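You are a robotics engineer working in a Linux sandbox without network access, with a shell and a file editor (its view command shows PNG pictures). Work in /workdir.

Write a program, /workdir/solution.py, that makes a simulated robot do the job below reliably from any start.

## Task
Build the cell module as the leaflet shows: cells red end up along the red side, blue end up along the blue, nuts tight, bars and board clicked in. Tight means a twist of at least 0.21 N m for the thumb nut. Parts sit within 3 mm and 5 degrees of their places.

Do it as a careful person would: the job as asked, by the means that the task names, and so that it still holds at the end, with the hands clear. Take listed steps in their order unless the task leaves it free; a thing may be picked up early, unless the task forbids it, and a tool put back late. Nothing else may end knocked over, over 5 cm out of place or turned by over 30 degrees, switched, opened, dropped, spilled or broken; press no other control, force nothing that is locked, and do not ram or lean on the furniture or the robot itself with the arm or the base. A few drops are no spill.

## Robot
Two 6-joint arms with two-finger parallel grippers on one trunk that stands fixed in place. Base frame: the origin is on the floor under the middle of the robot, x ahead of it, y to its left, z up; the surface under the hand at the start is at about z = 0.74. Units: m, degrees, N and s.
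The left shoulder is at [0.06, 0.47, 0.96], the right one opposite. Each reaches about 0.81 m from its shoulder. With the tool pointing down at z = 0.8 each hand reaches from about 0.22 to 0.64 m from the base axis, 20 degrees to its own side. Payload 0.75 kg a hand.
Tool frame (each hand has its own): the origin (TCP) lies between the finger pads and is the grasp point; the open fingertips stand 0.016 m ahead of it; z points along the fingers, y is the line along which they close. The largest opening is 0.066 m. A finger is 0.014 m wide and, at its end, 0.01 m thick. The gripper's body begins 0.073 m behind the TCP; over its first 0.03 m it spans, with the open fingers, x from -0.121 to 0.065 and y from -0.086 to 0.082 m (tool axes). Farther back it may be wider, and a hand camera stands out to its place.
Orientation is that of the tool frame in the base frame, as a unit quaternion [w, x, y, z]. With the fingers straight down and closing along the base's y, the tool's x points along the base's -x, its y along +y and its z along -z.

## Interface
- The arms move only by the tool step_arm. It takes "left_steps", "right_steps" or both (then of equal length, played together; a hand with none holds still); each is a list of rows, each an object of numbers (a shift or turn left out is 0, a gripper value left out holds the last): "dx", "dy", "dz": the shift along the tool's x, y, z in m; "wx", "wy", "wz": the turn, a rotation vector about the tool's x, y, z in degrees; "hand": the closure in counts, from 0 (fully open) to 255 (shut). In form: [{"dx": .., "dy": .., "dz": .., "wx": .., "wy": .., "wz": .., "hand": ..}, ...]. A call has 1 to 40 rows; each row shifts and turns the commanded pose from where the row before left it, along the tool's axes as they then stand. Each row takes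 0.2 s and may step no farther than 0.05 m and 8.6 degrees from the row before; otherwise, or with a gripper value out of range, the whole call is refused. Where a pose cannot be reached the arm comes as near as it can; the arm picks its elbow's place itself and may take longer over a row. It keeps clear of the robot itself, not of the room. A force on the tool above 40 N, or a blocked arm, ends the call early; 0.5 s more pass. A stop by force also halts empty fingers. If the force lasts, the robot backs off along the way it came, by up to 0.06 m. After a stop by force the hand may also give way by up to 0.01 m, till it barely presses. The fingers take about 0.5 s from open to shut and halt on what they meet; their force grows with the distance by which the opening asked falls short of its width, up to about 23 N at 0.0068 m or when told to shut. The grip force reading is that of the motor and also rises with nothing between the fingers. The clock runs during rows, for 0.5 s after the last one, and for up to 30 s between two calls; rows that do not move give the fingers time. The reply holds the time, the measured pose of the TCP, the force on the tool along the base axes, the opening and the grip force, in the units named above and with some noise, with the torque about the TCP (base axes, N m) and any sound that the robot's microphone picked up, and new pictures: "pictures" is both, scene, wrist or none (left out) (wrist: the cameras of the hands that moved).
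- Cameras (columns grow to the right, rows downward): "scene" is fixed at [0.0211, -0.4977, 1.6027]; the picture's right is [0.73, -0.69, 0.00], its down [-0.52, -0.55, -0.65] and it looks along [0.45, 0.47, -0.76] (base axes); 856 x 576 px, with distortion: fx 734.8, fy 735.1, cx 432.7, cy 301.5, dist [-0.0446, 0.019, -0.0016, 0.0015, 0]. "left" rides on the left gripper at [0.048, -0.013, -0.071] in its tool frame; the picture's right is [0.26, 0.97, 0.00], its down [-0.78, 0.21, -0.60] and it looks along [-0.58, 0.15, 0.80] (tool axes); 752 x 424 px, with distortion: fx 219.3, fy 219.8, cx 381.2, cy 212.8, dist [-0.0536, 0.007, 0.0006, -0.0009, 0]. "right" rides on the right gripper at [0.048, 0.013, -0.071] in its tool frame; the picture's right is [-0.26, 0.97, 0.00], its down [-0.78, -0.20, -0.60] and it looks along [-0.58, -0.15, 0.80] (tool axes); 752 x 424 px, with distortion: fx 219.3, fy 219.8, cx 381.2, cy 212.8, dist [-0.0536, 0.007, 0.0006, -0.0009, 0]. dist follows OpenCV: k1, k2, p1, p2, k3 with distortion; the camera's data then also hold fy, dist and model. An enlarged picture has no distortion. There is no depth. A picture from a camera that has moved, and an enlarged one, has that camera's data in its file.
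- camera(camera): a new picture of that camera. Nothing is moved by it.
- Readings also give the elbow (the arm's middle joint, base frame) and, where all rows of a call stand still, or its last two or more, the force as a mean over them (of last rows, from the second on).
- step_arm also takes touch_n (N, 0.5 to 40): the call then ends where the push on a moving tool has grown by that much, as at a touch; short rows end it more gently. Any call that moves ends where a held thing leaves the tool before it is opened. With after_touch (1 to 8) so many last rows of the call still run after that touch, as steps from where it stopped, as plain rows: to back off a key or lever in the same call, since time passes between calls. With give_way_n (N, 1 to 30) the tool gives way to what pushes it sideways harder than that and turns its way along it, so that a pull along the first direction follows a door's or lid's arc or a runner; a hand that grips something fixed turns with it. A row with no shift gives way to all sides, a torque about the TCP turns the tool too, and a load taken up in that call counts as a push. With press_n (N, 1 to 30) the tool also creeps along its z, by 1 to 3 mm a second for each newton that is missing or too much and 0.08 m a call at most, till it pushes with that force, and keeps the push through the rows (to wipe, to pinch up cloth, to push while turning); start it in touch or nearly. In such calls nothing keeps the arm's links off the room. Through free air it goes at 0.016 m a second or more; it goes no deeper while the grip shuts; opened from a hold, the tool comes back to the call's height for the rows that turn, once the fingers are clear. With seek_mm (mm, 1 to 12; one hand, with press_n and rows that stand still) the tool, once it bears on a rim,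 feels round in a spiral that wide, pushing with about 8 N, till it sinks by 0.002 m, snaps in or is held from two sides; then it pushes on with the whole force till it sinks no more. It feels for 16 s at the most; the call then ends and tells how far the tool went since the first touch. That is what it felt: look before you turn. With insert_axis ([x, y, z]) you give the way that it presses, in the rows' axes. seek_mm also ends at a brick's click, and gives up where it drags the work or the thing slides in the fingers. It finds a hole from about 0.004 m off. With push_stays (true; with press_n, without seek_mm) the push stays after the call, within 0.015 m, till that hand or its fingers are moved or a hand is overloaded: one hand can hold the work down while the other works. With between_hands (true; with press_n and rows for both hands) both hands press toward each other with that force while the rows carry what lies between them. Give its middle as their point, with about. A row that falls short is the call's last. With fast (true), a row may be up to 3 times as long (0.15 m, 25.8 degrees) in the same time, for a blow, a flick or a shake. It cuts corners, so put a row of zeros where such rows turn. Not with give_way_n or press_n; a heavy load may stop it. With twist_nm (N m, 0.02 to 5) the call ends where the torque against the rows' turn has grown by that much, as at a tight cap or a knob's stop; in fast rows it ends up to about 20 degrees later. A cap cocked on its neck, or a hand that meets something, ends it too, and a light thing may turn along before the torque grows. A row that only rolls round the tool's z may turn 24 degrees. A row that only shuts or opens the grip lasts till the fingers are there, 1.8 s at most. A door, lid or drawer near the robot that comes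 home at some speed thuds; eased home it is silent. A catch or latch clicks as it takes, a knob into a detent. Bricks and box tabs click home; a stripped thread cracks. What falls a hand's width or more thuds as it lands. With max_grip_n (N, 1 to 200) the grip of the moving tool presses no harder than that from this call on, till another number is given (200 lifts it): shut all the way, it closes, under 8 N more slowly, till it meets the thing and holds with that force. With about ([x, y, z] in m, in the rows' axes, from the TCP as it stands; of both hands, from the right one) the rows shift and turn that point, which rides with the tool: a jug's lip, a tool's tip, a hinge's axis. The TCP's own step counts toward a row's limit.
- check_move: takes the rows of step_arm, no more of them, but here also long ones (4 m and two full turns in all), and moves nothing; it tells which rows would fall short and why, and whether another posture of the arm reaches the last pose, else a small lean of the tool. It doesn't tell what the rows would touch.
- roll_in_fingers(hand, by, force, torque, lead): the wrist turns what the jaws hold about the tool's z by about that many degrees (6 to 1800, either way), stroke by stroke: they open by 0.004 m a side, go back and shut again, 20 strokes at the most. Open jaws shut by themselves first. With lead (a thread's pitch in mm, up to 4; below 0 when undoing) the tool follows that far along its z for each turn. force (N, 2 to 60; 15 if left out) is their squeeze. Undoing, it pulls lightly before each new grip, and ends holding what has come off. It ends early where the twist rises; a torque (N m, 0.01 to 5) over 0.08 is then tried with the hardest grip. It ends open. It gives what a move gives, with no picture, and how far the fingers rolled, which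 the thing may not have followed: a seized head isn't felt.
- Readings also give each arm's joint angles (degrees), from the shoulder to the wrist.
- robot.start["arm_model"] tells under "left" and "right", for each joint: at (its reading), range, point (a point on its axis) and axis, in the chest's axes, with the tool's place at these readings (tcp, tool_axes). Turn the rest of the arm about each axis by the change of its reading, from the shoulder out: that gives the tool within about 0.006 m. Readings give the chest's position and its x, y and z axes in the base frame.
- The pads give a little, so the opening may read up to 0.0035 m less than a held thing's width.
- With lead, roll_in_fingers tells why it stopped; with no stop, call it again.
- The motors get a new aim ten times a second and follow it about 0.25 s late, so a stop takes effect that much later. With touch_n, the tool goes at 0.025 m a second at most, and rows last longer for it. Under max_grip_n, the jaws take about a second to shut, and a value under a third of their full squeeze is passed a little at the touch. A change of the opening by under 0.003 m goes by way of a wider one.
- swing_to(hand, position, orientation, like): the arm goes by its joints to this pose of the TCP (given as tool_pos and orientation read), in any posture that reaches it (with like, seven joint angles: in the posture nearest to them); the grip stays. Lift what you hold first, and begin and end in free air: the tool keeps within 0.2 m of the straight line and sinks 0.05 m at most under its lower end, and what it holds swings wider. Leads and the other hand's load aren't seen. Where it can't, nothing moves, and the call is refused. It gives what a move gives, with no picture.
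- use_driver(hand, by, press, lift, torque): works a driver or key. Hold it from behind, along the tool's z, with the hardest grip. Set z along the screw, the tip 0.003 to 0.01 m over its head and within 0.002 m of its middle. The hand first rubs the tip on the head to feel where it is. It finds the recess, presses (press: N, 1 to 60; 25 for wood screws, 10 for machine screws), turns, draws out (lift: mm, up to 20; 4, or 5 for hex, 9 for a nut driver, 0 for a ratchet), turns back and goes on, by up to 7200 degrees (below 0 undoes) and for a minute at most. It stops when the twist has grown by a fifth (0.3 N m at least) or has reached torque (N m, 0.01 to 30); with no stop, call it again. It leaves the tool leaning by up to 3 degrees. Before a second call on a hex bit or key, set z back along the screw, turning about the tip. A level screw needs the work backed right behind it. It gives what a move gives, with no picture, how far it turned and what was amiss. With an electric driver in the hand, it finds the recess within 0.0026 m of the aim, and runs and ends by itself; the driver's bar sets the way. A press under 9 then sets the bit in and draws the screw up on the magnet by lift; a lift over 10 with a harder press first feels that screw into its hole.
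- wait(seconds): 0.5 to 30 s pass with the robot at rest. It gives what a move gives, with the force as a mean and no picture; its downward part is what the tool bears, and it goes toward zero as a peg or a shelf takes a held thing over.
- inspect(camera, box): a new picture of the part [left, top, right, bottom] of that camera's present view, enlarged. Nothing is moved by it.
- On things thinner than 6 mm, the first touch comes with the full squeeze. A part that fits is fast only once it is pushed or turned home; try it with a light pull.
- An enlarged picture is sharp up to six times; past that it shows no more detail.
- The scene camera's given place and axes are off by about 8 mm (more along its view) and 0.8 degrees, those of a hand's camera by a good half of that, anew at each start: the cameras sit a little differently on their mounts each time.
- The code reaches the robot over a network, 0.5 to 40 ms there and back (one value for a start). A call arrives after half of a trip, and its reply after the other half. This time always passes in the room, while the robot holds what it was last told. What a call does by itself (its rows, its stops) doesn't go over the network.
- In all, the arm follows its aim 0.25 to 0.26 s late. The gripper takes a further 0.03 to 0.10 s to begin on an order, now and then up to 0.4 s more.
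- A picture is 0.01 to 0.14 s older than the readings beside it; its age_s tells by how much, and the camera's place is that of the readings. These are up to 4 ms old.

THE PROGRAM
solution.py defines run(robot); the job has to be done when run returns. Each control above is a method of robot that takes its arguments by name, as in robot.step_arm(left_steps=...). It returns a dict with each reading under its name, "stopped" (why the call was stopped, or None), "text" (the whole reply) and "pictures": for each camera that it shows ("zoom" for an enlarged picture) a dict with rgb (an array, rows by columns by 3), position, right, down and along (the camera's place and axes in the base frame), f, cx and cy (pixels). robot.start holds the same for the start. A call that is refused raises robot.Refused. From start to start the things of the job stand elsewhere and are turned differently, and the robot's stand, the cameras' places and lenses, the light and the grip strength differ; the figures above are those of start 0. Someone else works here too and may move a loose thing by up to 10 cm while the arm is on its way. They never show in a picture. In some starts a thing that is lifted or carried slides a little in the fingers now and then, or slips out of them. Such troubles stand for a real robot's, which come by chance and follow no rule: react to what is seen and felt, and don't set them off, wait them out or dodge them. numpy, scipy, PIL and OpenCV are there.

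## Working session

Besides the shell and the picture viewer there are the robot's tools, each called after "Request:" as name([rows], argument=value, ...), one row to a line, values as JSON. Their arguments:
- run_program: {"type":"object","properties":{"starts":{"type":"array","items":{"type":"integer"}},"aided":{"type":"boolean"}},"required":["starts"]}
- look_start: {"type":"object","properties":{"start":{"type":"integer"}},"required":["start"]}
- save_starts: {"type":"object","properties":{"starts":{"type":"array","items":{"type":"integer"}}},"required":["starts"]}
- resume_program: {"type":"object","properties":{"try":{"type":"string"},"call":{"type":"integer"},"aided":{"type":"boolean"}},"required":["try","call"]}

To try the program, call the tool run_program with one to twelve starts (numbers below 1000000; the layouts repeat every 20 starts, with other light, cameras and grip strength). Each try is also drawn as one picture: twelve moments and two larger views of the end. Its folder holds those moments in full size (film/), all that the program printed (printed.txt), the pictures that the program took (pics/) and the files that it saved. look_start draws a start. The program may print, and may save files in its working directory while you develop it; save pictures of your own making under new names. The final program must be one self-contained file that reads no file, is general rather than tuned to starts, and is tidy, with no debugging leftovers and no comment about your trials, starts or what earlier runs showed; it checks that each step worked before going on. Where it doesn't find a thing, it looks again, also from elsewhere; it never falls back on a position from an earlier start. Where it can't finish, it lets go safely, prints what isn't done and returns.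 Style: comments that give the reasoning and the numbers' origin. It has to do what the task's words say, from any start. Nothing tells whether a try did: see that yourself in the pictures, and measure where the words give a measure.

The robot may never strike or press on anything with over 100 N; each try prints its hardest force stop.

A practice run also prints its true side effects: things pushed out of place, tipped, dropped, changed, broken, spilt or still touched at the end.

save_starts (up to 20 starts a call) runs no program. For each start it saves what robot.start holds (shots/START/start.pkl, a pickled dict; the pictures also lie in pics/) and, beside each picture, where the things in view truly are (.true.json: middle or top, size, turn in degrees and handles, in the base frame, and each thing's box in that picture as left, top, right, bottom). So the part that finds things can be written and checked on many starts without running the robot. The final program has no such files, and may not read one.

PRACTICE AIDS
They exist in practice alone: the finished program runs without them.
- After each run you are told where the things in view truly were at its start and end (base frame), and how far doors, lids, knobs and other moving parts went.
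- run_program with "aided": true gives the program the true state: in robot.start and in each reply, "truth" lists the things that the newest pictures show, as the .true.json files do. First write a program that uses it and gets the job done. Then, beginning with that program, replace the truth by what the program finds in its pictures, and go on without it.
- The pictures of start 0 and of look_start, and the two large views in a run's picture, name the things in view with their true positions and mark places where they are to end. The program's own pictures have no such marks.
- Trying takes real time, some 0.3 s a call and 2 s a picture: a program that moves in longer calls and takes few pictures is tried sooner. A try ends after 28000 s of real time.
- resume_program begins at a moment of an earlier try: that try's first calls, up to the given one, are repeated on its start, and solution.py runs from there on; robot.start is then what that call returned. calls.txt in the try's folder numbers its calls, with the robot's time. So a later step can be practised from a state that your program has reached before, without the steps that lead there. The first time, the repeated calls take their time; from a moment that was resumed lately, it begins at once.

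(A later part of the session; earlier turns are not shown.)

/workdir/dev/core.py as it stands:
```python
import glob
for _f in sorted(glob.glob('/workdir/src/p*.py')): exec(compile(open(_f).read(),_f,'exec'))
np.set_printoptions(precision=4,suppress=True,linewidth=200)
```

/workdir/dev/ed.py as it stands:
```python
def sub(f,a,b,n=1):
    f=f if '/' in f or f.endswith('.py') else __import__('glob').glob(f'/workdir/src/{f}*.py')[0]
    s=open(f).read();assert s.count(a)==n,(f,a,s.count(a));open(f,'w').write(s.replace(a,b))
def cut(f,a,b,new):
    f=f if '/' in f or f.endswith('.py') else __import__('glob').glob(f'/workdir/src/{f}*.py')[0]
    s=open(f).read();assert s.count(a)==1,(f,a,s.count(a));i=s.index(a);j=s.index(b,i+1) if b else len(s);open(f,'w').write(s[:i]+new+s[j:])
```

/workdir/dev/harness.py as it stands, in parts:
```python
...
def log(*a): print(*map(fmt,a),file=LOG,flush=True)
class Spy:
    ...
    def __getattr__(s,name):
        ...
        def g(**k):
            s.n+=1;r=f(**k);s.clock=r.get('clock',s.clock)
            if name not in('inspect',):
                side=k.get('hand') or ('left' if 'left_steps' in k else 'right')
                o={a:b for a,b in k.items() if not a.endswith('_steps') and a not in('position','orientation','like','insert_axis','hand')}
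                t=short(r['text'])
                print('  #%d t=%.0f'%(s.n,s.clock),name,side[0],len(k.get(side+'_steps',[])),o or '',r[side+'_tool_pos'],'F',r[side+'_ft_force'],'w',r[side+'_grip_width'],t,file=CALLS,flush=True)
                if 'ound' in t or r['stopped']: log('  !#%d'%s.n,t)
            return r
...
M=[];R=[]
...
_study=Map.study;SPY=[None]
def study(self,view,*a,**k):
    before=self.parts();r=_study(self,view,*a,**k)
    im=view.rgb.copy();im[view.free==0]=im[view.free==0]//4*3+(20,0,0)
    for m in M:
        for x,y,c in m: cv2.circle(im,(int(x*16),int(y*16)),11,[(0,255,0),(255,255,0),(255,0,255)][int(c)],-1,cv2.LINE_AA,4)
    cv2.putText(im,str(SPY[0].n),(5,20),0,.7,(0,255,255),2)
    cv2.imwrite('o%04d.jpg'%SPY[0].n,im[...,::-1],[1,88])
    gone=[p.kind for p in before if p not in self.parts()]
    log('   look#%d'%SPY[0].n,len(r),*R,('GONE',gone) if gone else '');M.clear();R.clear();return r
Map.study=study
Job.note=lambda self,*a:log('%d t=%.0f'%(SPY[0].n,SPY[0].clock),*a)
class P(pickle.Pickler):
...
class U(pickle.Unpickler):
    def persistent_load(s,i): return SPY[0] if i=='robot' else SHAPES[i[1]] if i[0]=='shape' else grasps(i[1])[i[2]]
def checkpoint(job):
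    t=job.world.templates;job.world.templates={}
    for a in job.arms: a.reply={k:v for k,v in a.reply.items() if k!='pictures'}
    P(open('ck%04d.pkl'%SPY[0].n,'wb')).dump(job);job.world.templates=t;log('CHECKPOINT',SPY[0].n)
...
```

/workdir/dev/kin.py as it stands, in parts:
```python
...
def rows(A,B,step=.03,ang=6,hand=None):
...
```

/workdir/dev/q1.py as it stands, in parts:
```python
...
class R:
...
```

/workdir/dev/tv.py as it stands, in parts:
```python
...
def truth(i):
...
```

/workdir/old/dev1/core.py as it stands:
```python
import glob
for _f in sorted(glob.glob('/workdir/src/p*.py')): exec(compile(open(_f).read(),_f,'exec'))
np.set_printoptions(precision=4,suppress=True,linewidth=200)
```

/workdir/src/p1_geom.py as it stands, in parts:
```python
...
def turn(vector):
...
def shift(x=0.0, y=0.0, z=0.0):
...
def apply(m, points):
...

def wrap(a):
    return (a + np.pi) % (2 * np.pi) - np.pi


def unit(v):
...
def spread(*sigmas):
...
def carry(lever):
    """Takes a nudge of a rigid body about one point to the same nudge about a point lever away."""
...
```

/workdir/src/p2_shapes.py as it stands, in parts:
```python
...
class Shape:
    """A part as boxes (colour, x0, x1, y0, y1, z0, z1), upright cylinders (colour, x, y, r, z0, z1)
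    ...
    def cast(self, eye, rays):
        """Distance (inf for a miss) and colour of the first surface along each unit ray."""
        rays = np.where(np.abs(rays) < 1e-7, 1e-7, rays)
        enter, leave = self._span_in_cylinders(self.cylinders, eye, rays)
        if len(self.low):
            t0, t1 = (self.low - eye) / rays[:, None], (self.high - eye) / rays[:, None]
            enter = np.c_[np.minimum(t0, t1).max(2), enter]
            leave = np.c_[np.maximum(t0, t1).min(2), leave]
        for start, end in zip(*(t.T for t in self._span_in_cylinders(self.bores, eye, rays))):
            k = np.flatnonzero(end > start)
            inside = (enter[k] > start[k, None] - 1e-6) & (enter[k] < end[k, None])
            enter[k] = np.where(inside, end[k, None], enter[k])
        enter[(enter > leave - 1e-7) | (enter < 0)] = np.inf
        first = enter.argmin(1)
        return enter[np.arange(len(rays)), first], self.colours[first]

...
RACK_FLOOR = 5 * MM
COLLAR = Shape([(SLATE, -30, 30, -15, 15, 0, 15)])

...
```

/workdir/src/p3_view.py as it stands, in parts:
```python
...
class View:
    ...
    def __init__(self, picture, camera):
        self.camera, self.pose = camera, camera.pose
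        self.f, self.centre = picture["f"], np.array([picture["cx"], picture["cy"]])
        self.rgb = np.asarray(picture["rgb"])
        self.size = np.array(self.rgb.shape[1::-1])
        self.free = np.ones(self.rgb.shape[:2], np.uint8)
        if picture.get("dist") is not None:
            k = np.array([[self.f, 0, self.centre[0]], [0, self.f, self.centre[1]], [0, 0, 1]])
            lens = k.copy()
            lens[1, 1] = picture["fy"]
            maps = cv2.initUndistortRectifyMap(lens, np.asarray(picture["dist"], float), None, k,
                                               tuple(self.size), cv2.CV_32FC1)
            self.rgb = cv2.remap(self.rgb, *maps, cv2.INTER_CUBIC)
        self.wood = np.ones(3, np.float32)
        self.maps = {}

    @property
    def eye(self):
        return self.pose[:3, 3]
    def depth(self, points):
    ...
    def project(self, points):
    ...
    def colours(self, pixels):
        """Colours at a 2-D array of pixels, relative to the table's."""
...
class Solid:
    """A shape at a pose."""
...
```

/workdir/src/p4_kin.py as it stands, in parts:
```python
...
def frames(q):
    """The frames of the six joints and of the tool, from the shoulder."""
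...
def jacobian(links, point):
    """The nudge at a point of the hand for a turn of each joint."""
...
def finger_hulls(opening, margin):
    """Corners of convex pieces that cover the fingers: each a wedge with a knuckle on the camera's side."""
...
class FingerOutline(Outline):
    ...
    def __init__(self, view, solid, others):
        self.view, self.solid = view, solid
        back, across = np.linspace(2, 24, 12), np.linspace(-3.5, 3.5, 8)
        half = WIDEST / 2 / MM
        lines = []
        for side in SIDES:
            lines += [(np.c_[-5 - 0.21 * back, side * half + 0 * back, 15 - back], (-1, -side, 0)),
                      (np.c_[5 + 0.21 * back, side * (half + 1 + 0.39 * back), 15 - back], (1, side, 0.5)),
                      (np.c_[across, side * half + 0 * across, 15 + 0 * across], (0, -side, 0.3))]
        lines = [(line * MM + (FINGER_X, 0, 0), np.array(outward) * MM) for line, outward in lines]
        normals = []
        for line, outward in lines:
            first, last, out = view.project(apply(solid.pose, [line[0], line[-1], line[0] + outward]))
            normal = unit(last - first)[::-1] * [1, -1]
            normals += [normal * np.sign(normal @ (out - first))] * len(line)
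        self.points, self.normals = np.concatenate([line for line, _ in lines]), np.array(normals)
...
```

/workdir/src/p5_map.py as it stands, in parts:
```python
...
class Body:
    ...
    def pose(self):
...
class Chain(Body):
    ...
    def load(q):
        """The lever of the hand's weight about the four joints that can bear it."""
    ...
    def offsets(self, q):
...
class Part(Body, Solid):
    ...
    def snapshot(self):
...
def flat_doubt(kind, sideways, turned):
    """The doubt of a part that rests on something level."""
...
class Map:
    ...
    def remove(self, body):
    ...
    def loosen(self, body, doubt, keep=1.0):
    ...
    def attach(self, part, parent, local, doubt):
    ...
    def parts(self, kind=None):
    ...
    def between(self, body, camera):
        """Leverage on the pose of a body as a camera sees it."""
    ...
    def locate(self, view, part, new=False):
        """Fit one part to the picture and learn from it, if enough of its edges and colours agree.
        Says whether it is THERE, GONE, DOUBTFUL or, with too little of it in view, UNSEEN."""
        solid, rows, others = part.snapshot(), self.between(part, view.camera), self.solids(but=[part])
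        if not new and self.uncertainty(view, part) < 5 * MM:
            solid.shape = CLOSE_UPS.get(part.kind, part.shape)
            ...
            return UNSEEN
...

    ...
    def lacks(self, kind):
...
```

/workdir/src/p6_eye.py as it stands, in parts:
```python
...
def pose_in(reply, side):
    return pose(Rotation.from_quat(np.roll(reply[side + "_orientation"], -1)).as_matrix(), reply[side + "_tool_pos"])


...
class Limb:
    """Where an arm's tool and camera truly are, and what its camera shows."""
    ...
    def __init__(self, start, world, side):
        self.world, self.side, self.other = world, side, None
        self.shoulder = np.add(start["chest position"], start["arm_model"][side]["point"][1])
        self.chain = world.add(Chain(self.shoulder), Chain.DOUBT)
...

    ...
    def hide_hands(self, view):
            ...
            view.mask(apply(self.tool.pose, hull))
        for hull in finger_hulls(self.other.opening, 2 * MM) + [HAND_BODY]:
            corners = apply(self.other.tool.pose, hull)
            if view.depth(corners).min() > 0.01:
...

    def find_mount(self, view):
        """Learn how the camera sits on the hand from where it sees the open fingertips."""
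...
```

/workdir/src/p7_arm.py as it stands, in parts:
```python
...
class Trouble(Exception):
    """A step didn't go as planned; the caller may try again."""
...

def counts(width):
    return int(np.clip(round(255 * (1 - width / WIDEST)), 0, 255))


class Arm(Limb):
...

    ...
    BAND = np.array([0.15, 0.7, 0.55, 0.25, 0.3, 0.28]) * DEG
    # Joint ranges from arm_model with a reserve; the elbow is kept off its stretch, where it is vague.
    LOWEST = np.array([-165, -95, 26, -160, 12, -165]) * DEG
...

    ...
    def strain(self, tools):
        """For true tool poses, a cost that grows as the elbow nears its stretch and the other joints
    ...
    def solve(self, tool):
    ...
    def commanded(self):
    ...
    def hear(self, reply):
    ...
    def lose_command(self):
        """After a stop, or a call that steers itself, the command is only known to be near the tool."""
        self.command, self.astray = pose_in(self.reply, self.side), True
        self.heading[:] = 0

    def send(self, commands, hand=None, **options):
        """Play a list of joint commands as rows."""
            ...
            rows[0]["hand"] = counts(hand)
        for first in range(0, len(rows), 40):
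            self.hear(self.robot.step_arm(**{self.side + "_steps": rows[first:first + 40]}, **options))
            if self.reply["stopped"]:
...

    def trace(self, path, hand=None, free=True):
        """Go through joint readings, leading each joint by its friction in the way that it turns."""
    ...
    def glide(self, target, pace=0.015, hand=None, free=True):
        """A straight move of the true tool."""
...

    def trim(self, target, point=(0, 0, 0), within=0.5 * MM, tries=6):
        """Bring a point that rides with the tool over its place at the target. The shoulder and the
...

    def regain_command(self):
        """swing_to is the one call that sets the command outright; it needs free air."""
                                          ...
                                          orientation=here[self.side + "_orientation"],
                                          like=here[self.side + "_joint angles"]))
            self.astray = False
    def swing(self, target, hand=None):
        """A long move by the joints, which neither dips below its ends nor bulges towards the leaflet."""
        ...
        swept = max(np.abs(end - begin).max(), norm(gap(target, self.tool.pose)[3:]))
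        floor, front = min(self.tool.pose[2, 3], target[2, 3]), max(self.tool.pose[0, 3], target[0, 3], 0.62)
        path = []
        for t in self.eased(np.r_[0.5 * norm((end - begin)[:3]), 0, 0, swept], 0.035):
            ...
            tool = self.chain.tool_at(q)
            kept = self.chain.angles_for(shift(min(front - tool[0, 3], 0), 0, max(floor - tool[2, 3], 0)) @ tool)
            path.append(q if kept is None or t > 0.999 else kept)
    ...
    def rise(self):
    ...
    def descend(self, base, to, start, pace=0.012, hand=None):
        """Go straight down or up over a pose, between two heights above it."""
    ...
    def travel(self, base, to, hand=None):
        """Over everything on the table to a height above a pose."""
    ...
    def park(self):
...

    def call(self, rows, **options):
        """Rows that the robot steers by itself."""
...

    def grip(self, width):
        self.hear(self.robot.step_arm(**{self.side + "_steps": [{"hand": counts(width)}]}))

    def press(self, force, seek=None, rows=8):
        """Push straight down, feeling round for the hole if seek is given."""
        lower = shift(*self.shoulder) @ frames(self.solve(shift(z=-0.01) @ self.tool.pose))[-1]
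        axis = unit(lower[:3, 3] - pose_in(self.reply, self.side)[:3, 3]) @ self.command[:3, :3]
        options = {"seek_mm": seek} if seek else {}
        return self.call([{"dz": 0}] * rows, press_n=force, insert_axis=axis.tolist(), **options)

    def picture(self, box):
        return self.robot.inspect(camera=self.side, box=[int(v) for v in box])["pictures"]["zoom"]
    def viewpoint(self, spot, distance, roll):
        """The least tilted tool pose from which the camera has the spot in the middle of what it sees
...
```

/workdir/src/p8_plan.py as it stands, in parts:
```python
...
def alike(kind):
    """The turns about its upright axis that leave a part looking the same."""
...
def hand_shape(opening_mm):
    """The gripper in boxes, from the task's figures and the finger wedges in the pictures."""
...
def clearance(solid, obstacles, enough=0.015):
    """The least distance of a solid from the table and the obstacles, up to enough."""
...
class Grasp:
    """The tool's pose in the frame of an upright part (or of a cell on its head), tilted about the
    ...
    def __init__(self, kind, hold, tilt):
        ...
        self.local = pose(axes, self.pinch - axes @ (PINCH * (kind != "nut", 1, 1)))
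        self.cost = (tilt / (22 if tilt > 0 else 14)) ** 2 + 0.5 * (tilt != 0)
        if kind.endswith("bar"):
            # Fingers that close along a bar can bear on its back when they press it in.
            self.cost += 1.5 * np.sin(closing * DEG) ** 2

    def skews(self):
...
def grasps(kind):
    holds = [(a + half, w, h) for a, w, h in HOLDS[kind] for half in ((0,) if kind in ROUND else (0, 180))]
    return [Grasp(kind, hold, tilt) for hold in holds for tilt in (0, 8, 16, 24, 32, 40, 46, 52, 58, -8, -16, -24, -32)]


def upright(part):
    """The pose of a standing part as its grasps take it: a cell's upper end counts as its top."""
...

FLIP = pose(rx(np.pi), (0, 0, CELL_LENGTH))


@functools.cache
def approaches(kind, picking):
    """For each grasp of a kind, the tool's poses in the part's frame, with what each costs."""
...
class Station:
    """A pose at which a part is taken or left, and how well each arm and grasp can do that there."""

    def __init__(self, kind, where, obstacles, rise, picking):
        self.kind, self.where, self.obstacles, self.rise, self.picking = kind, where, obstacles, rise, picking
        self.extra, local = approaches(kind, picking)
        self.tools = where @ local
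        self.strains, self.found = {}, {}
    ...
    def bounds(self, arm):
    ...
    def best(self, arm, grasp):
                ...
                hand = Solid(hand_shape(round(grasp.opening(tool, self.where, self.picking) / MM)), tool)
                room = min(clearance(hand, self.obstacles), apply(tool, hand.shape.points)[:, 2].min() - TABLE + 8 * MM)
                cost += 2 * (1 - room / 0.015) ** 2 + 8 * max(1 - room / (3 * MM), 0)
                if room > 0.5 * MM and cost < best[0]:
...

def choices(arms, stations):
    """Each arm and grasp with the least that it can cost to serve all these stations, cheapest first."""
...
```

```bash
cd /workdir; PYTHONPATH=dev python - <<'E'
from ed import *
cut('p7','    def trim(self','    def regain_command','')
cut('p7','    def call(self, rows','    def grip(self','')
cut('p7','    def press(self','    def picture','''    def height_over(self, base):
        return self.tool.pose[2, 3] - base[2, 3]

    def push(self, base, point, force):
        """Press a point of the tool straight down, over a pose. The joints are springs, so each is
        commanded on by its share of the torque; a lower pose alone would also shove sideways."""
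        links = [self.chain.foot() @ m for m in frames(self.chain.q + self.chain.offsets(self.chain.q))]
        give = -force * jacobian(links, apply(self.tool.pose, point))[2] / self.STIFFNESS
        self.heading = np.where(np.abs(give) > 0.1 * DEG, np.sign(give), self.heading)
        lead = self.friction[:, 0] + self.friction[:, 1] * self.heading
        end = self.solve(shift(z=self.height_over(base)) @ base) + lead + give
        self.send(np.linspace(self.commanded(), end, 2 + int(force / 2.5))[1:])

    def relax(self):
        """Take the tension out of the joints, so that the hand stays put when the fingers open."""
        self.heading[:] = 0
        self.send([self.chain.q + self.friction[:, 0]])

    def sink(self, base, point, force, rim=0.0):
        """Lower the tool towards a pose in short steps, till it bears on something and a push takes it
        no farther; nothing is expected above the rim. The force reading is mostly friction, so the
        touch is told by the tool's falling behind. Returns the height over the pose at which it rests."""
        goal = self.height_over(base)
        for _ in range(30):
            goal -= 3 * MM
            self.trace([self.solve(shift(z=goal) @ base)], free=goal > rim + 3 * MM)
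            height = self.height_over(base)
            if height - goal > 3 * MM:
                self.push(base, point, force)
                goal = self.height_over(base)
                if goal > height - 2.5 * MM:
                    break
            elif height < -8 * MM:
                break
        return self.height_over(base)

''')
sub('p7','''    # Joint ranges from''','''    # N m per radian, from the torque that the readings show for a joint's lag.
    STIFFNESS = np.array([43, 265, 227, 10, 37, 10.4])
    # Joint ranges from''')
sub('p7','''        self.command, self.astray = pose_in(self.reply, self.side), True
        self.heading[:] = 0''','''        self.command = pose_in(self.reply, self.side)
        self.astray = "pose is now the measured one" not in self.reply["text"]
        self.heading[:] = 0''')
sub('p7','''        floor, front = min(self.tool.pose[2, 3], target[2, 3]), max(self.tool.pose[0, 3], target[0, 3], 0.62)
''','''        floor = min(lowest(self.tool.pose), lowest(target), TABLE + 0.16)
        front = max(self.tool.pose[0, 3], target[0, 3], 0.62)
''')
sub('p7','max(floor - tool[2, 3], 0)','max(floor - lowest(tool), 0)')
sub('p7','''def counts(width):''','''def lowest(tools):
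    """How far down the hand and a cell in its fingers reach, for each tool pose."""
    return (tools[..., 2, :3] @ np.array(HAND_BODY + [(0, 0, 0.065)]).T).min(-1) + tools[..., 2, 3]


def counts(width):''')
sub('p7','''    def grip(self, width):
        self.hear(self.robot.step_arm(**{self.side + "_steps": [{"hand": counts(width)}]}))
''','''    def grip(self, width):
        self.hear(self.robot.step_arm(**{self.side + "_steps": [{"hand": counts(width)}]}))
        if self.reply["stopped"]:
            self.lose_command()

    def grips(self, width):
        """The pads give, so the opening reads about 1 mm less than what lies between them."""
        return abs(self.opening - width + MM) < 3 * MM
''')
# plan
sub('p8','''    return [Grasp(kind, hold, tilt) for hold in holds for tilt in (0, 8, 16, 24, 32, 40, 46, 52, 58, -8, -16, -24, -32)]''',
'''    tilts = [0, 8, 16, 24, 32, 40, 46, 52, 58, -8, -16, -24, -32] + [74, 90, 106] * (kind == "cell")
    return [Grasp(kind, hold, tilt) for hold in holds for tilt in tilts]''')
cut('p8','def upright(part)','FLIP = pose','')
sub('p8','''        self.cost = (tilt / (22 if tilt > 0 else 14)) ** 2 + 0.5 * (tilt != 0)
        if kind.endswith("bar"):
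            # Fingers that close along a bar can bear on its back when they press it in.
            self.cost += 1.5 * np.sin(closing * DEG) ** 2
''','''        self.cost = min((tilt / (22 if tilt > 0 else 14)) ** 2, 6 + tilt / 50) + 0.5 * (tilt != 0)
        # At its seat a part goes in best from straight above, and a nut in no other way.
        self.seating = np.inf if tilt and kind == "nut" else (tilt / 20) ** 2
        if kind.endswith("bar"):
            # Fingers that close along a bar can bear on its back when they press it in.
            self.seating += 1.5 * np.sin(closing * DEG) ** 2
''')
sub('p8','''    def __init__(self, kind, where, obstacles, rise, picking):
        self.kind, self.where, self.obstacles, self.rise, self.picking = kind, where, obstacles, rise, picking
        self.extra, local = approaches(kind, picking)
''','''    def __init__(self, kind, where, obstacles, rise=0.03, picking=False, seating=False):
        self.kind, self.where, self.obstacles, self.rise, self.picking = kind, where, obstacles, rise, picking
        self.extra, local = approaches(kind, picking)
        if seating:
            self.extra = self.extra + [[grasp.seating] for grasp in grasps(kind)]
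''')
sub('p8','''                room = min(clearance(hand, self.obstacles), apply(tool, hand.shape.points)[:, 2].min() - TABLE + 8 * MM)
''','''                # The table's height is known better than the parts' places, so its room counts double.
                over = apply(tool, hand.shape.points)[:, 2].min() - TABLE
                room = min(clearance(hand, self.obstacles), 2 * over + 2 * MM)
''')
cut('p8','def choices(arms',None,'''def choices(arms, stations, only):
    """Each arm and grasp (or only one grasp) with the least that it can cost to serve all these stations."""
    return [(grasp.cost + bound, arm, grasp) for arm in arms
            for grasp, bound in zip(grasps(stations[0].kind), sum(station.bounds(arm) for station in stations))
            if only in (None, grasp)]


def least(arms, stations, only=None):
    return min(choice[0] for choice in choices(arms, stations, only))


def choose(arms, stations, only=None):
    """Cost, arm and grasp of the best way to serve all these stations with one grasp."""
    best = (np.inf, None, None)
    for bound, arm, grasp in sorted(choices(arms, stations, only), key=first):
        if bound >= best[0]:
            break
        cost = grasp.cost + sum(station.best(arm, grasp)[0] for station in stations)
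        if cost < best[0]:
            best = (cost, arm, grasp)
    return best


def meeting(giver, grasp):
    """Tool poses for passing a cell end to end above the module, to a hand that takes it with this grasp:
    the cameras on top, so that the taker sees the cell, and both hands well over the table."""
    taker, best = giver.other, (np.inf,)
    rolls = np.array(alike("cell"))
    for x, y, z, azimuth, slope in itertools.product((0.32, 0.38, 0.44), (-0.06, 0, 0.06), (0.28, 0.34),
                                                     range(-40, 41, 20), (-30, -15, 0, 15, 30)):
        axes = rz(azimuth * DEG) @ rx(np.sign(taker.shoulder[1]) * (90 + slope) * DEG)
        cell = pose(axes, (x, y, TABLE + z)) @ shift(z=-CELL_LENGTH / 2)
        gives, takes = cell @ rolls @ giver.grasp.local, cell @ FLIP @ rolls @ grasp.local
        giving = giver.strain(gives) + np.square(gives[:, 2, 1]) + 0.3 * (1 - gives[:, 2, 0])
        taking = np.maximum(taker.strain(takes), taker.strain(takes @ shift(z=-STANDOFF))) + 2 * (1 - takes[:, 2, 0])
        giving[lowest(gives) < TABLE + 0.15] = taking[lowest(takes) < TABLE + 0.15] = np.inf
        cost = giving.min() + taking.min() + (slope / 40) ** 2
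        if cost < best[0]:
            best = (cost, gives[giving.argmin()], takes[taking.argmin()])
    if best[0] == np.inf:
        raise Trouble("the hands can't meet to pass the cell")
    return best[1:]
''')
sub('p8','FLIP = pose(rx(np.pi), (0, 0, CELL_LENGTH))\n','FLIP = pose(rx(np.pi), (0, 0, CELL_LENGTH))\n# From this far back the taker sees the whole cell that it is offered.\nSTANDOFF = 0.07\n')
sub('p1','''def wrap(a):''','''def first(entry):
    return entry[0]


def wrap(a):''')
sub('p2','''        first = enter.argmin(1)
        return enter[np.arange(len(rays)), first], self.colours[first]''','''        nearest = enter.argmin(1)
        return enter[np.arange(len(rays)), nearest], self.colours[nearest]''')
sub('p4','''            first, last, out = view.project(apply(solid.pose, [line[0], line[-1], line[0] + outward]))
            normal = unit(last - first)[::-1] * [1, -1]
            normals += [normal * np.sign(normal @ (out - first))] * len(line)''','''            begin, end, out = view.project(apply(solid.pose, [line[0], line[-1], line[0] + outward]))
            normal = unit(end - begin)[::-1] * [1, -1]
            normals += [normal * np.sign(normal @ (out - begin))] * len(line)''')
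sub('p7','''        for first in range(0, len(rows), 40):
            self.hear(self.robot.step_arm(**{self.side + "_steps": rows[first:first + 40]}, **options))''','''        for k in range(0, len(rows), 40):
            self.hear(self.robot.step_arm(**{self.side + "_steps": rows[k:k + 40]}))''')
sub('p7','def send(self, commands, hand=None, **options):','def send(self, commands, hand=None):')
# vision for the handover
sub('p5','''        solid, rows, others = part.snapshot(), self.between(part, view.camera), self.solids(but=[part])
''','''        solid, rows = part.snapshot(), self.between(part, view.camera)
        others = view.backdrop or self.solids(but=[part])
''')
sub('p3','''        self.maps = {}

    @property
    def eye''','''        self.maps, self.backdrop = {}, []

    @property
    def eye''')
sub('p6','''        for hull in finger_hulls(self.other.opening, 2 * MM) + [HAND_BODY]:
''','''        # A hand that offers a cell lies behind it, and is as dull in colour as the room.
        if self.other.offering:
            view.backdrop = [Solid(BACKDROP, view.pose @ shift(z=view.depth(self.other.tool.pose[:3, 3]) + 0.05))]
        for hull in finger_hulls(self.other.opening, 2 * MM) + [HAND_BODY] * (not self.other.offering):
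''')
sub('p6','''        self.world, self.side, self.other = world, side, None
''','''        self.world, self.side, self.other, self.offering = world, side, None, False
''')
sub('p2','''COLLAR = Shape(''','''BACKDROP = Shape([(GREY, -900, 900, -900, 900, 0, 1)])
COLLAR = Shape(''')
E
cat > src/p9_job.py <<'E'


# ---------------------------------------------------------------- the job

# The part of a hand camera's picture that looks between and past the fingers.
BOX = (150, 0, 610, 259)


class Seat:
    """A part's place in the module: its upright pose on the holder, and how it goes in."""

    def __init__(self, kind, place, depth, force, inverted=False):
        self.kind, self.local, self.inverted = kind, shift(*np.array(place) * MM), inverted
        self.depth, self.force, self.part = depth * MM, force, None


def leaflet_steps():
    """The leaflet's steps, in order; the seats within one step may be filled in any order."""
    return [
        [Seat("strip", (0, 0, 5.7), 13.1, 5)],
        [Seat("cell", (x, -SOCKETS_Y, 5.7), 13.1, 5) for x in SOCKETS_X],
        [Seat("cell", (x, SOCKETS_Y, 5.7), 13.1, 5, inverted=True) for x in SOCKETS_X],
        [Seat("top", (0, 0, 67.3), 20.7, 8)],
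        [Seat("nut", (s * STUDS_X, 0, 80.2), 15.8, 4) for s in SIDES],
        [Seat("red bar", (0, -FRAMES_Y, 80.2), 4.8, 20), Seat("blue bar", (0, FRAMES_Y, 80.2), 4.8, 20)],
        [Seat("board", (0, 0, 89), 10, 20)],
    ]


def flipped(inverted):
    return FLIP if inverted else np.eye(4)


def stances(part):
    """The ways to take a part as if it stood upright: the pose, and whether that is on its head."""
    ways = [(part.pose @ flipped(inverted), inverted) for inverted in (False, True)[:1 + (part.kind == "cell")]]
    return [(where, inverted) for where, inverted in ways if part.kind != "cell" or where[2, 2] > -0.5]


class Job:
    def __init__(self, robot):
        self.robot, self.world, self.steps = robot, Map(), leaflet_steps()
        self.arms = [Arm(robot, self.world, side) for side in ("left", "right")]
        self.arms[0].other, self.arms[1].other = self.arms[::-1]

    @property
    def holder(self):
        return self.world.parts("holder")[0]

    def loose(self, kind):
        return [part for part in self.world.parts(kind) if part.parent is None]

    def note(self, *words):
        pass

    # ------------------------------------------------------------ looking

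    def look(self, arm, fallen=False):
        return self.world.study(arm.view_of(arm.picture(BOX)), fallen)

    def look_at(self, arm, spot, distance, roll):
        tool = arm.viewpoint(np.array([*spot[:2], TABLE]), distance, roll)
        if tool is not None:
            arm.travel(tool, 0, hand=None if arm.held else WIDEST)
        return tool is not None

    def survey(self):
        """Five views from each hand cover its half of the table and calibrate its arm."""
        for arm in self.arms[::-1]:
            side = np.sign(arm.shoulder[1])
            for n, (x, y, distance, roll) in enumerate((
                    (0.37, 0.04, 0.36, 0), (0.6, 0.04, 0.36, 30), (0.57, 0.33, 0.35, -45),
                    (0.38, 0.33, 0.36, -100), (0.45, 0.14, 0.3, 80))):
                if self.look_at(arm, (x, side * y), distance, side * roll * DEG):
                    view = arm.view_of(arm.picture(BOX))
                    if n in (0, 3):
                        arm.find_mount(view)
                    self.world.study(view)

    def watch(self, arm):
        """Look at the held part and at what lies under it. If it doesn't show where it was, it has
        slid in the fingers, so it is sought farther afield."""
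        view = arm.view_of(arm.picture(BOX))
        seen = self.world.study(view)
        if arm.held not in seen:
            self.loosen_held(arm, (4, 0.3, 6), (1, 10, 3))
            if self.world.locate(view, arm.held) == THERE:
                seen.append(arm.held)
        return seen

    # ------------------------------------------------------------ taking and leaving

    def need(self, part):
        if part not in self.world.parts():
            raise Trouble(f"the {part.kind} was no longer where it had been seen")

    def take(self, arm, part, inverted, station, grasp):
        tool = station.best(arm, grasp)[1]
        opening = grasp.opening(tool, station.where, True)
        way = inv(part.pose) @ tool
        arm.travel(tool, 0.11, hand=WIDEST)
        self.look(arm)
        self.need(part)
        arm.descend(part.pose @ way, 0.036, 0.11, hand=opening)
        self.look(arm)
        self.need(part)
        arm.descend(part.pose @ way, 0.008, 0.036, pace=0.008)
        arm.descend(part.pose @ way, 0, 0.008, pace=0.004)
        self.close_on(arm, part, grasp, inverted, opening)
        arm.descend(arm.tool.pose, 0.03, 0, pace=0.008)

    def close_on(self, arm, part, grasp, inverted, opening):
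        """The jaws centre the part and square it up; along the pads it stays where it was."""
        found, ideal = inv(arm.tool.pose) @ part.pose @ flipped(inverted), inv(grasp.local)
        off = apply(found, grasp.pinch) - apply(ideal, grasp.pinch)
        arm.grip(0)
        self.note("took", part.kind, off, arm.opening)
        if not arm.grips(grasp.width):
            arm.grip(opening)
            raise Trouble(f"the {part.kind} wasn't between the fingers")
        arm.held, arm.grasp, arm.inverted = part, grasp, inverted
        self.world.attach(part, arm.tool, shift(off[0], 0, off[2]) @ ideal @ flipped(inverted), np.zeros((6, 6)))
        self.loosen_held(arm, (1.2, 0.4, 1.2), (1.2, 2.5, 2))

    def loosen_held(self, arm, millimetres, degrees):
        lever = carry(arm.held.local[:3, 3] - PINCH)
        self.world.loosen(arm.held, lever @ spread(*np.multiply(millimetres, MM), *np.multiply(degrees, DEG)) @ lever.T)

    def aim(self, arm, where):
        """The tool pose that has the held part, taken as upright, at this pose."""
        return where @ inv(arm.held.local @ flipped(arm.inverted))

    def foot(self, arm):
        """The middle of the held part's lower end, in the tool's frame."""
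        return (arm.held.local @ flipped(arm.inverted))[:3, 3]

    def let_go(self, arm, parent, where, doubt):
        """Leave the held part at a pose in the parent's frame, and draw the hand clear of it."""
        part, arm.held = arm.held, None
        arm.relax()
        arm.grip(arm.grasp.width + 5.5 * MM)
        self.world.attach(part, parent, where @ flipped(arm.inverted), doubt)
        arm.descend(arm.tool.pose, 0.035, 0, pace=0.008)
        return part

    def set_down(self, arm, station):
        where = station.best(arm, arm.grasp)[1] @ inv(arm.grasp.local)
        arm.travel(self.aim(arm, where), 0.05)
        self.loosen_held(arm, (1, 0.1, 1.5), (0.3, 2, 0.7))
        self.watch(arm)
        arm.descend(self.aim(arm, where), 6 * MM, 0.05)
        self.note("down", arm.sink(self.aim(arm, where), self.foot(arm), 2))
        where[:2, 3] = apply(arm.tool.pose, self.foot(arm))[:2]
        self.let_go(arm, None, where, flat_doubt(arm.held.kind, 2 * MM, 2 * DEG))
        self.look(arm)

    def hand_over(self, giver, grasp):
        """Turn a cell over: the other hand takes it by its free end."""
        taker, cell, inverted = giver.other, giver.held, not giver.inverted
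        offer, tool = meeting(giver, grasp)
        way = giver.held.local.copy()
        way = flipped(giver.inverted) @ giver.grasp.local @ inv(offer) @ tool
        opening = grasp.width + 0.02
        giver.travel(offer, 0)
        self.loosen_held(giver, (1, 0.1, 1.5), (0.3, 2, 0.7))
        self.watch(giver)
        giver.offering, taker.parked = True, False
        try:
            taker.swing(cell.pose @ way @ shift(z=-STANDOFF), hand=WIDEST)
            for back in (0.04, 0.01):
                view = taker.view_of(taker.picture(BOX))
                verdict = self.world.locate(view, cell)
                self.show(view)
                self.note("offered", verdict, gap(cell.pose @ way, taker.tool.pose))
                taker.glide(cell.pose @ way @ shift(z=-back), pace=0.008, hand=opening)
            taker.glide(cell.pose @ way, pace=0.004)
            self.close_on(taker, cell, grasp, inverted, opening)
            giver.held = None
            giver.grip(opening)
            giver.glide(giver.tool.pose @ shift(z=-0.05), pace=0.01, free=False)
        finally:
            giver.offering = False
        giver.park()

    def show(self, view):
        pass

    def insert(self, arm, seat, station):
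        local = inv(self.holder.pose) @ station.best(arm, arm.grasp)[1] @ inv(arm.grasp.local)

        def aim(x=0.0, y=0.0):
            return self.aim(arm, self.holder.pose @ shift(x, y) @ local)

        def misfit():
            return gap(arm.held.pose @ flipped(arm.inverted), self.holder.pose @ local)

        # A cell passes the ledge of the cooling strip's pad 3 mm out from its socket.
        aside = 3 * MM * np.sign(seat.local[1, 3]) if seat.kind == "cell" else 0
        high, low = 0.075 if seat.kind == "cell" else seat.depth + 0.04, seat.depth + 0.014
        arm.travel(aim(y=aside), high)
        self.loosen_held(arm, (1, 0.1, 1.5), (0.3, 2, 0.7))
        self.watch(arm)
        arm.descend(aim(y=aside), low, high)
        for attempt in range(5):
            self.watch(arm)
            arm.descend(aim(), seat.depth + 6 * MM, low, pace=0.004)
            self.note("above", misfit())
            height = arm.sink(aim(), self.foot(arm), seat.force, seat.depth)
            self.note("sunk", misfit())
            arm.relax()
            self.world.loosen(self.holder, flat_doubt("holder", MM, 0.7 * DEG))
            self.loosen_held(arm, (0.7, 0.2, 0.7), (0.7, 2, 1))
            self.watch(arm)
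            self.note("seen", misfit())
            if misfit()[2] < 3 * MM:
                break
            arm.descend(aim(), low + 0.01, height, pace=0.004)
            arm.descend(aim(), low, low + 0.01, pace=0.004)
        else:
            raise Trouble(f"the {seat.kind} wouldn't go in")
        seat.part = self.let_go(arm, self.holder, local, spread(*[0.5 * MM] * 3, DEG, DEG, 0.5 * DEG))
        self.look(arm)
        self.note("left", gap(seat.part.pose @ flipped(arm.inverted), self.holder.pose @ local))

    # ------------------------------------------------------------ routes

    def target(self, seat):
        solids = self.world.solids(but=[arm.held for arm in self.arms])
        return Station(seat.kind, self.holder.pose @ seat.local, solids, seat.depth + 0.012, seating=True)

    def spots(self, part):
        """Free poses in the middle of the table at which a part can be left for a better grasp."""
        others = [p for p in self.world.parts() if p is not part]
        yaws = (0,) if part.kind in ROUND else np.arange(0, 360 // len(alike(part.kind)), 30) * DEG
        for x, y in itertools.product(np.arange(0.34, 0.57, 0.03), np.arange(-0.36, 0.37, 0.03)):
            room = min(p.distance(np.array([[x, y, TABLE + 0.01]]))[0] for p in others)
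            if room > np.abs(part.shape.points[:, :2]).max() + 0.03:
                yield from (pose(rz(yaw), (x, y, TABLE)) for yaw in yaws)

    def by_way_of_table(self, part, arms, before, target, only=None):
        """Cost, arm, grasp and spot of the best way to the seat with a stop on the table, for these arms
        and the stations that they serve first."""
        others, best = self.world.solids(but=[part]), (np.inf, None, None, None)
        spots = [Station(part.kind, where, others) for where in self.spots(part)]
        listed = [(least(arms, before + [spot], only) + least(self.arms, [spot, target]), spot) for spot in spots]
        for bound, spot in sorted(listed, key=first)[:10]:
            if bound + DETOUR < best[0]:
                cost, arm, grasp = choose(arms, before + [spot], only)
                cost += choose(self.arms, [spot, target])[0] + DETOUR
                if cost < best[0]:
                    best = (cost, arm, grasp, spot)
        return best

    def fetch(self, seat):
        """Take up the loose part that is the easiest to bring to this seat."""
        target = self.target(seat)
        ideal = choose(self.arms, [target])[0]
        sources = [(part, inverted, Station(part.kind, where, self.world.solids(but=[part]), picking=True))
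                   for part in self.loose(seat.kind) for where, inverted in stances(part)]
        ready = [source for source in sources if source[1] == seat.inverted]
        ready.sort(key=lambda source: least(self.arms, [source[2], target]))
        routes = [choose(self.arms, [source[2], target]) + source for source in ready[:3]]
        if ready and min(map(first, routes)) > ideal + DETOUR + 2:
            source = min(ready, key=lambda source: least(self.arms, [source[2]]))
            routes.append(self.by_way_of_table(source[0], self.arms, [source[2]], target)[:3] + source)
        for arm in self.arms:
            onward = min(choose([arm.other], [target])[0], ideal + DETOUR + 2) + 2 * DETOUR
            wrong = [source for source in sources if source[1] != seat.inverted]
            for source in sorted(wrong, key=lambda source: least([arm], [source[2]]))[:3]:
                cost, _, grasp = choose([arm], [source[2]])
                routes.append((cost + onward, arm, grasp) + source)
        cost, arm, grasp, part, inverted, station = min(routes, key=first, default=[np.inf] + [None] * 5)
        if cost == np.inf:
            raise Trouble(f"no {seat.kind} lies where a hand can take it")
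        self.note("fetch", seat.kind, arm.side, grasp.tilt, "ideal", ideal, "cost", cost, part.middle)
        self.take(arm, part, inverted, station, grasp)

    def deliver(self, arm, seat):
        """Bring the held part one leg nearer to its seat."""
        target = self.target(seat)
        if arm.inverted != seat.inverted:
            cost, _, grasp = choose([arm.other], [target])
            self.hand_over(arm, grasp if cost < choose(self.arms, [target])[0] + DETOUR + 2 else grasps("cell")[0])
            return
        cost, detour = choose([arm], [target], arm.grasp)[0], (np.inf,)
        if cost > choose(self.arms, [target])[0] + DETOUR:
            detour = self.by_way_of_table(arm.held, [arm], [], target, arm.grasp)
        self.note("deliver", arm.side, arm.grasp.tilt, cost, detour[0])
        if detour[0] < cost + arm.grasp.cost:
            self.set_down(arm, detour[3])
        elif cost < np.inf:
            self.insert(arm, seat, target)
        else:
            raise Trouble(f"there is no way to bring the {seat.kind} to its seat")

    def advance(self, seat):
        holding = [arm for arm in self.arms if arm.held]
        if holding:
            self.deliver(holding[0], seat)
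        else:
            self.fetch(seat)

    def recover(self):
        for arm in self.arms:
            if arm.held and not arm.grips(arm.grasp.width):
                self.world.remove(arm.held)
                arm.held = None
            arm.rise()


# What a stop on the table adds to a route's cost.
DETOUR = 3
E
PYTHONPATH=dev python - <<'E'
from ed import *
sub('p9','        way = giver.held.local.copy()\n','')
cut('/workdir/dev/harness.py','def study(self,view','Map.study=study','''def show(view):
    im=view.rgb.copy();im[view.free==0]=im[view.free==0]//4*3+(20,0,0)
    for m in M:
        for x,y,c in m: cv2.circle(im,(int(x*16),int(y*16)),11,[(0,255,0),(255,255,0),(255,0,255)][int(c)],-1,cv2.LINE_AA,4)
    cv2.putText(im,str(SPY[0].n),(5,20),0,.7,(0,255,255),2)
    cv2.imwrite('o%04d.jpg'%SPY[0].n,im[...,::-1],[1,88])
def study(self,view,*a,**k):
    before=self.parts();r=_study(self,view,*a,**k);show(view)
    gone=[p.kind for p in before if p not in self.parts()]
    if R or gone: log('   look#%d'%SPY[0].n,len(r),*R,('GONE',gone) if gone else '')
    M.clear();R.clear();return r
def jshow(self,view): show(view);log('   look#%d'%SPY[0].n,*R);M.clear();R.clear()
Job.show=jshow
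_view_of=Limb.view_of;JOB=[None]
def view_of(self,picture):
    if JOB[0]: dump((JOB[0],self.side,picture),'s%04d.pkl'%SPY[0].n)
    return _view_of(self,picture)
Limb.view_of=view_of
''')
cut('/workdir/dev/harness.py','def checkpoint(job)',None,'''def dump(o,f):
    job=JOB[0];t=job.world.templates;job.world.templates={}
    for a in job.arms: a.reply={k:v for k,v in a.reply.items() if k!='pictures'}
    P(open(f,'wb')).dump(o);job.world.templates=t
def checkpoint(job): dump(job,'ck%04d.pkl'%SPY[0].n);log('CHECKPOINT',SPY[0].n)
def begin(robot,resume=None):
    global LOG,CALLS
    LOG=open('log.txt','w');CALLS=open('spy.txt','w');SPY[0]=Spy(robot)
    if resume:
        SPY[0].n=int(re.search(r'ck(\\d+)',resume).group(1));JOB[0]=U(open('/workdir/runs/'+resume,'rb')).load()
    else: JOB[0]=Job(SPY[0])
    return JOB[0]
''')
E
cat > solution.py <<'E'
import sys
sys.path.insert(0,'/workdir/dev')
from harness import *
def run(robot):
    job=begin(robot)
    try:
        job.survey();log('lack',{k:job.world.lacks(k) for k in SHAPES if job.world.lacks(k)})
        for step in job.steps[:3]:
            for seat in step[:2]:
                for _ in range(8):
                    if seat.part is None:
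                        checkpoint(job)
                        try: job.advance(seat)
                        except Trouble as t: log('TROUBLE',t);job.recover()
        checkpoint(job)
    except Exception: log(traceback.format_exc())
E
cat dev/q1.py
```

```text
from tv import *
class R:
    def __init__(s,st): s.start=st
def mk(i):
    st=pickle.load(open(f'shots/{i}/start.pkl','rb'));W=Map();A=[Arm(R(st),W,s) for s in('left','right')];A[0].other,A[1].other=A[1],A[0]
    for p in truth(i): W.add(p,np.eye(6)*1e-8)
    return W,A
if __name__=='__main__':
  for i in range(20):
    W,A=mk(i);t=time.time();out=[];H=W.parts('holder')[0]
    def put(k,x,y,z,rise,flip=False):
        S=Station(k,H.pose@shift(x*MM,y*MM,z*MM),W.solids(),rise*MM,False);c,a,g=choose(A,[S])
        if k!='cell':
            p=W.parts(k)[0];P=Station(k,p.pose,W.solids([p]),.035,True);d=choose(A,[P,S]);e=choose(A,[P])
            out.append('%s:%.1f'%(k,d[0]-c)+('(%.1f/%s)'%(e[0],e[2] and e[2].tilt) if d[0]-c>4 else ''))
        if c>5 or g.tilt: out.append('[%s@%.1f/%s]'%(k,c,g and g.tilt))
        p=[p for p in W.parts(k) if p.parent is None][0];W.attach(p,H,shift(x*MM,y*MM,z*MM),np.eye(6)*1e-8)
    put('strip',0,0,5.7,20)
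    for s in SIDES:
        for x in SOCKETS_X: put('cell',x,24*s,5.7,45)
    put('top',0,0,67.3,26);put('nut',70,0,80.2,20);put('nut',-70,0,80.2,20);put('red bar',0,-27.5,80.2,15);put('blue bar',0,27.5,80.2,15);put('board',0,0,89,15)
    print(i,'%.0fs'%(time.time()-t),' '.join(out))
```

```bash
cd /workdir; cat > dev/mock.py <<'E'
"""kinematic dry run of the planner on saved layouts, with the true map and no pictures"""
from tv import *
import sys,traceback
class Mock:
    Refused=Exception
    def __init__(s,st):
        s.start=st;s.p={k:pose_in(st,k) for k in('left','right')};s.w={k:.066 for k in s.p};s.rows=0;s.job=None;s.low=1;s.where=''
    def reply(s):
        r={'stopped':None,'text':''}
        for k,p in s.p.items():
            r[k+'_tool_pos']=p[:3,3];r[k+'_orientation']=np.roll(Rotation.from_matrix(p[:3,:3]).as_quat(),1);r[k+'_grip_width']=s.w[k];r[k+'_joint angles']=[0]*7
        return r
    def swing_to(s,**k): return s.reply()
    def step_arm(s,**k):
        for side in s.p:
            for row in k.get(side+'_steps',[]):
                d=np.array([row.get(n,0) for n in('dx','dy','dz','wx','wy','wz')]);s.rows+=1
                assert norm(d[:3])<.05 and norm(d[3:])<8.6
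                s.p[side]=s.p[side]@pose(turn(d[3:]*DEG),d[:3])
                if 'hand' in row: s.w[side]=.066*(1-row['hand']/255) if row['hand']<255 else s.width
                if CHECK:
                    arm=[a for a in s.job.arms if a.side==side][0]
                    hand=Solid(hand_shape(round(s.w[side]/MM)),s.p[side])
                    obs=[p.snapshot() for p in s.job.world.parts() if p not in(arm.held,arm.other.held,s.part)]
                    c=clearance(hand,obs+[Solid(hand_shape(round(s.w[arm.other.side]/MM)),s.p[arm.other.side])])
                    if c<s.low: s.low=c;s.where=[f.name for f in traceback.extract_stack() if 'p9' in f.filename][-1]+':'+s.kind
        return s.reply()
CHECK=1
Arm.BIAS=Arm.BAND=np.zeros(6)
Arm.learn_friction=lambda *a:None
def sink(self,base,*a): self.glide(base);return 0.
Arm.sink=sink
Arm.picture=lambda *a:None;Limb.view_of=lambda *a:None
Map.study=lambda self,*a,**k:self.parts();Map.locate=lambda *a,**k:THERE
_c=Job.close_on
def close_on(self,arm,part,grasp,*a): self.robot.width=grasp.width-MM;return _c(self,arm,part,grasp,*a)
Job.close_on=close_on
_t=Job.take
def take(self,arm,part,*a): self.robot.part=part;return _t(self,arm,part,*a)
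Job.take=take
def go(i):
    st=pickle.load(open(f'/workdir/shots/{i}/start.pkl','rb'));R=Mock(st);job=R.job=Job(R);out=[];t=time.time();R.part=None
    for p in truth(i): job.world.add(p,np.eye(6)*1e-8)
    def note(self,*a):
        if a[0]=='fetch': out.append('|%s %s%d'%(a[1][:4],a[2][0],a[3]))
        if a[0]=='deliver': out.append('>%s%d(%.0f)'%(a[1][0],a[2],a[3]))
    Job.note=note
    for step in job.steps:
        for seat in step:
            R.kind=seat.kind
            for _ in range(6):
                if seat.part is None:
                    try: job.advance(seat)
                    except Trouble as e: out.append('TROUBLE %s'%e);job.recover()
    print(i,'%.0fs rows %.0fs low %.1f %s'%(time.time()-t,R.rows*.2,R.low/MM,R.where),''.join(out),flush=True)
if __name__=='__main__':
    for i in (map(int,sys.argv[1:]) if sys.argv[1:] else range(20)): go(i)
E
python dev/mock.py 0 1
```

```text
0 35s rows 430s low 3.1 insert:cell |stri l-8>l-8(2)|cell r16>r16(2)|cell l16>l16(3)|cell l8>l8(2)|cell l0>l0(1)|cell l0>r0(1)|cell l0>r0(1)|cell l0>r0(1)|cell r16>l0(1)|top r0>r0(0)|nut r0>r0(1)|nut r0>r0(3)|red  r0>r0(1)|blue r0>r0(1)|boar r0>r0(1)
1 33s rows 431s low 2.8 let_go:cell |stri r0>r0(1)|cell l0>l0(1)|cell l0>l0(1)|cell l0>l0(1)|cell l0>l0(1)|cell l0>r16(3)|cell l0>r8(3)|cell l0>r8(2)|cell l0>r0(1)|top r8>r8(1)|nut l0>l0(1)|nut r0>r0(1)|red  r0>r0(1)|blue r16>r16(3)|boar r16>r16(3)
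```

```bash
cd /workdir; (OMP_NUM_THREADS=1 nice python dev/mock.py $(seq 2 19) > v/mock.txt 2>&1 &) ; echo started
```

```text
started
```

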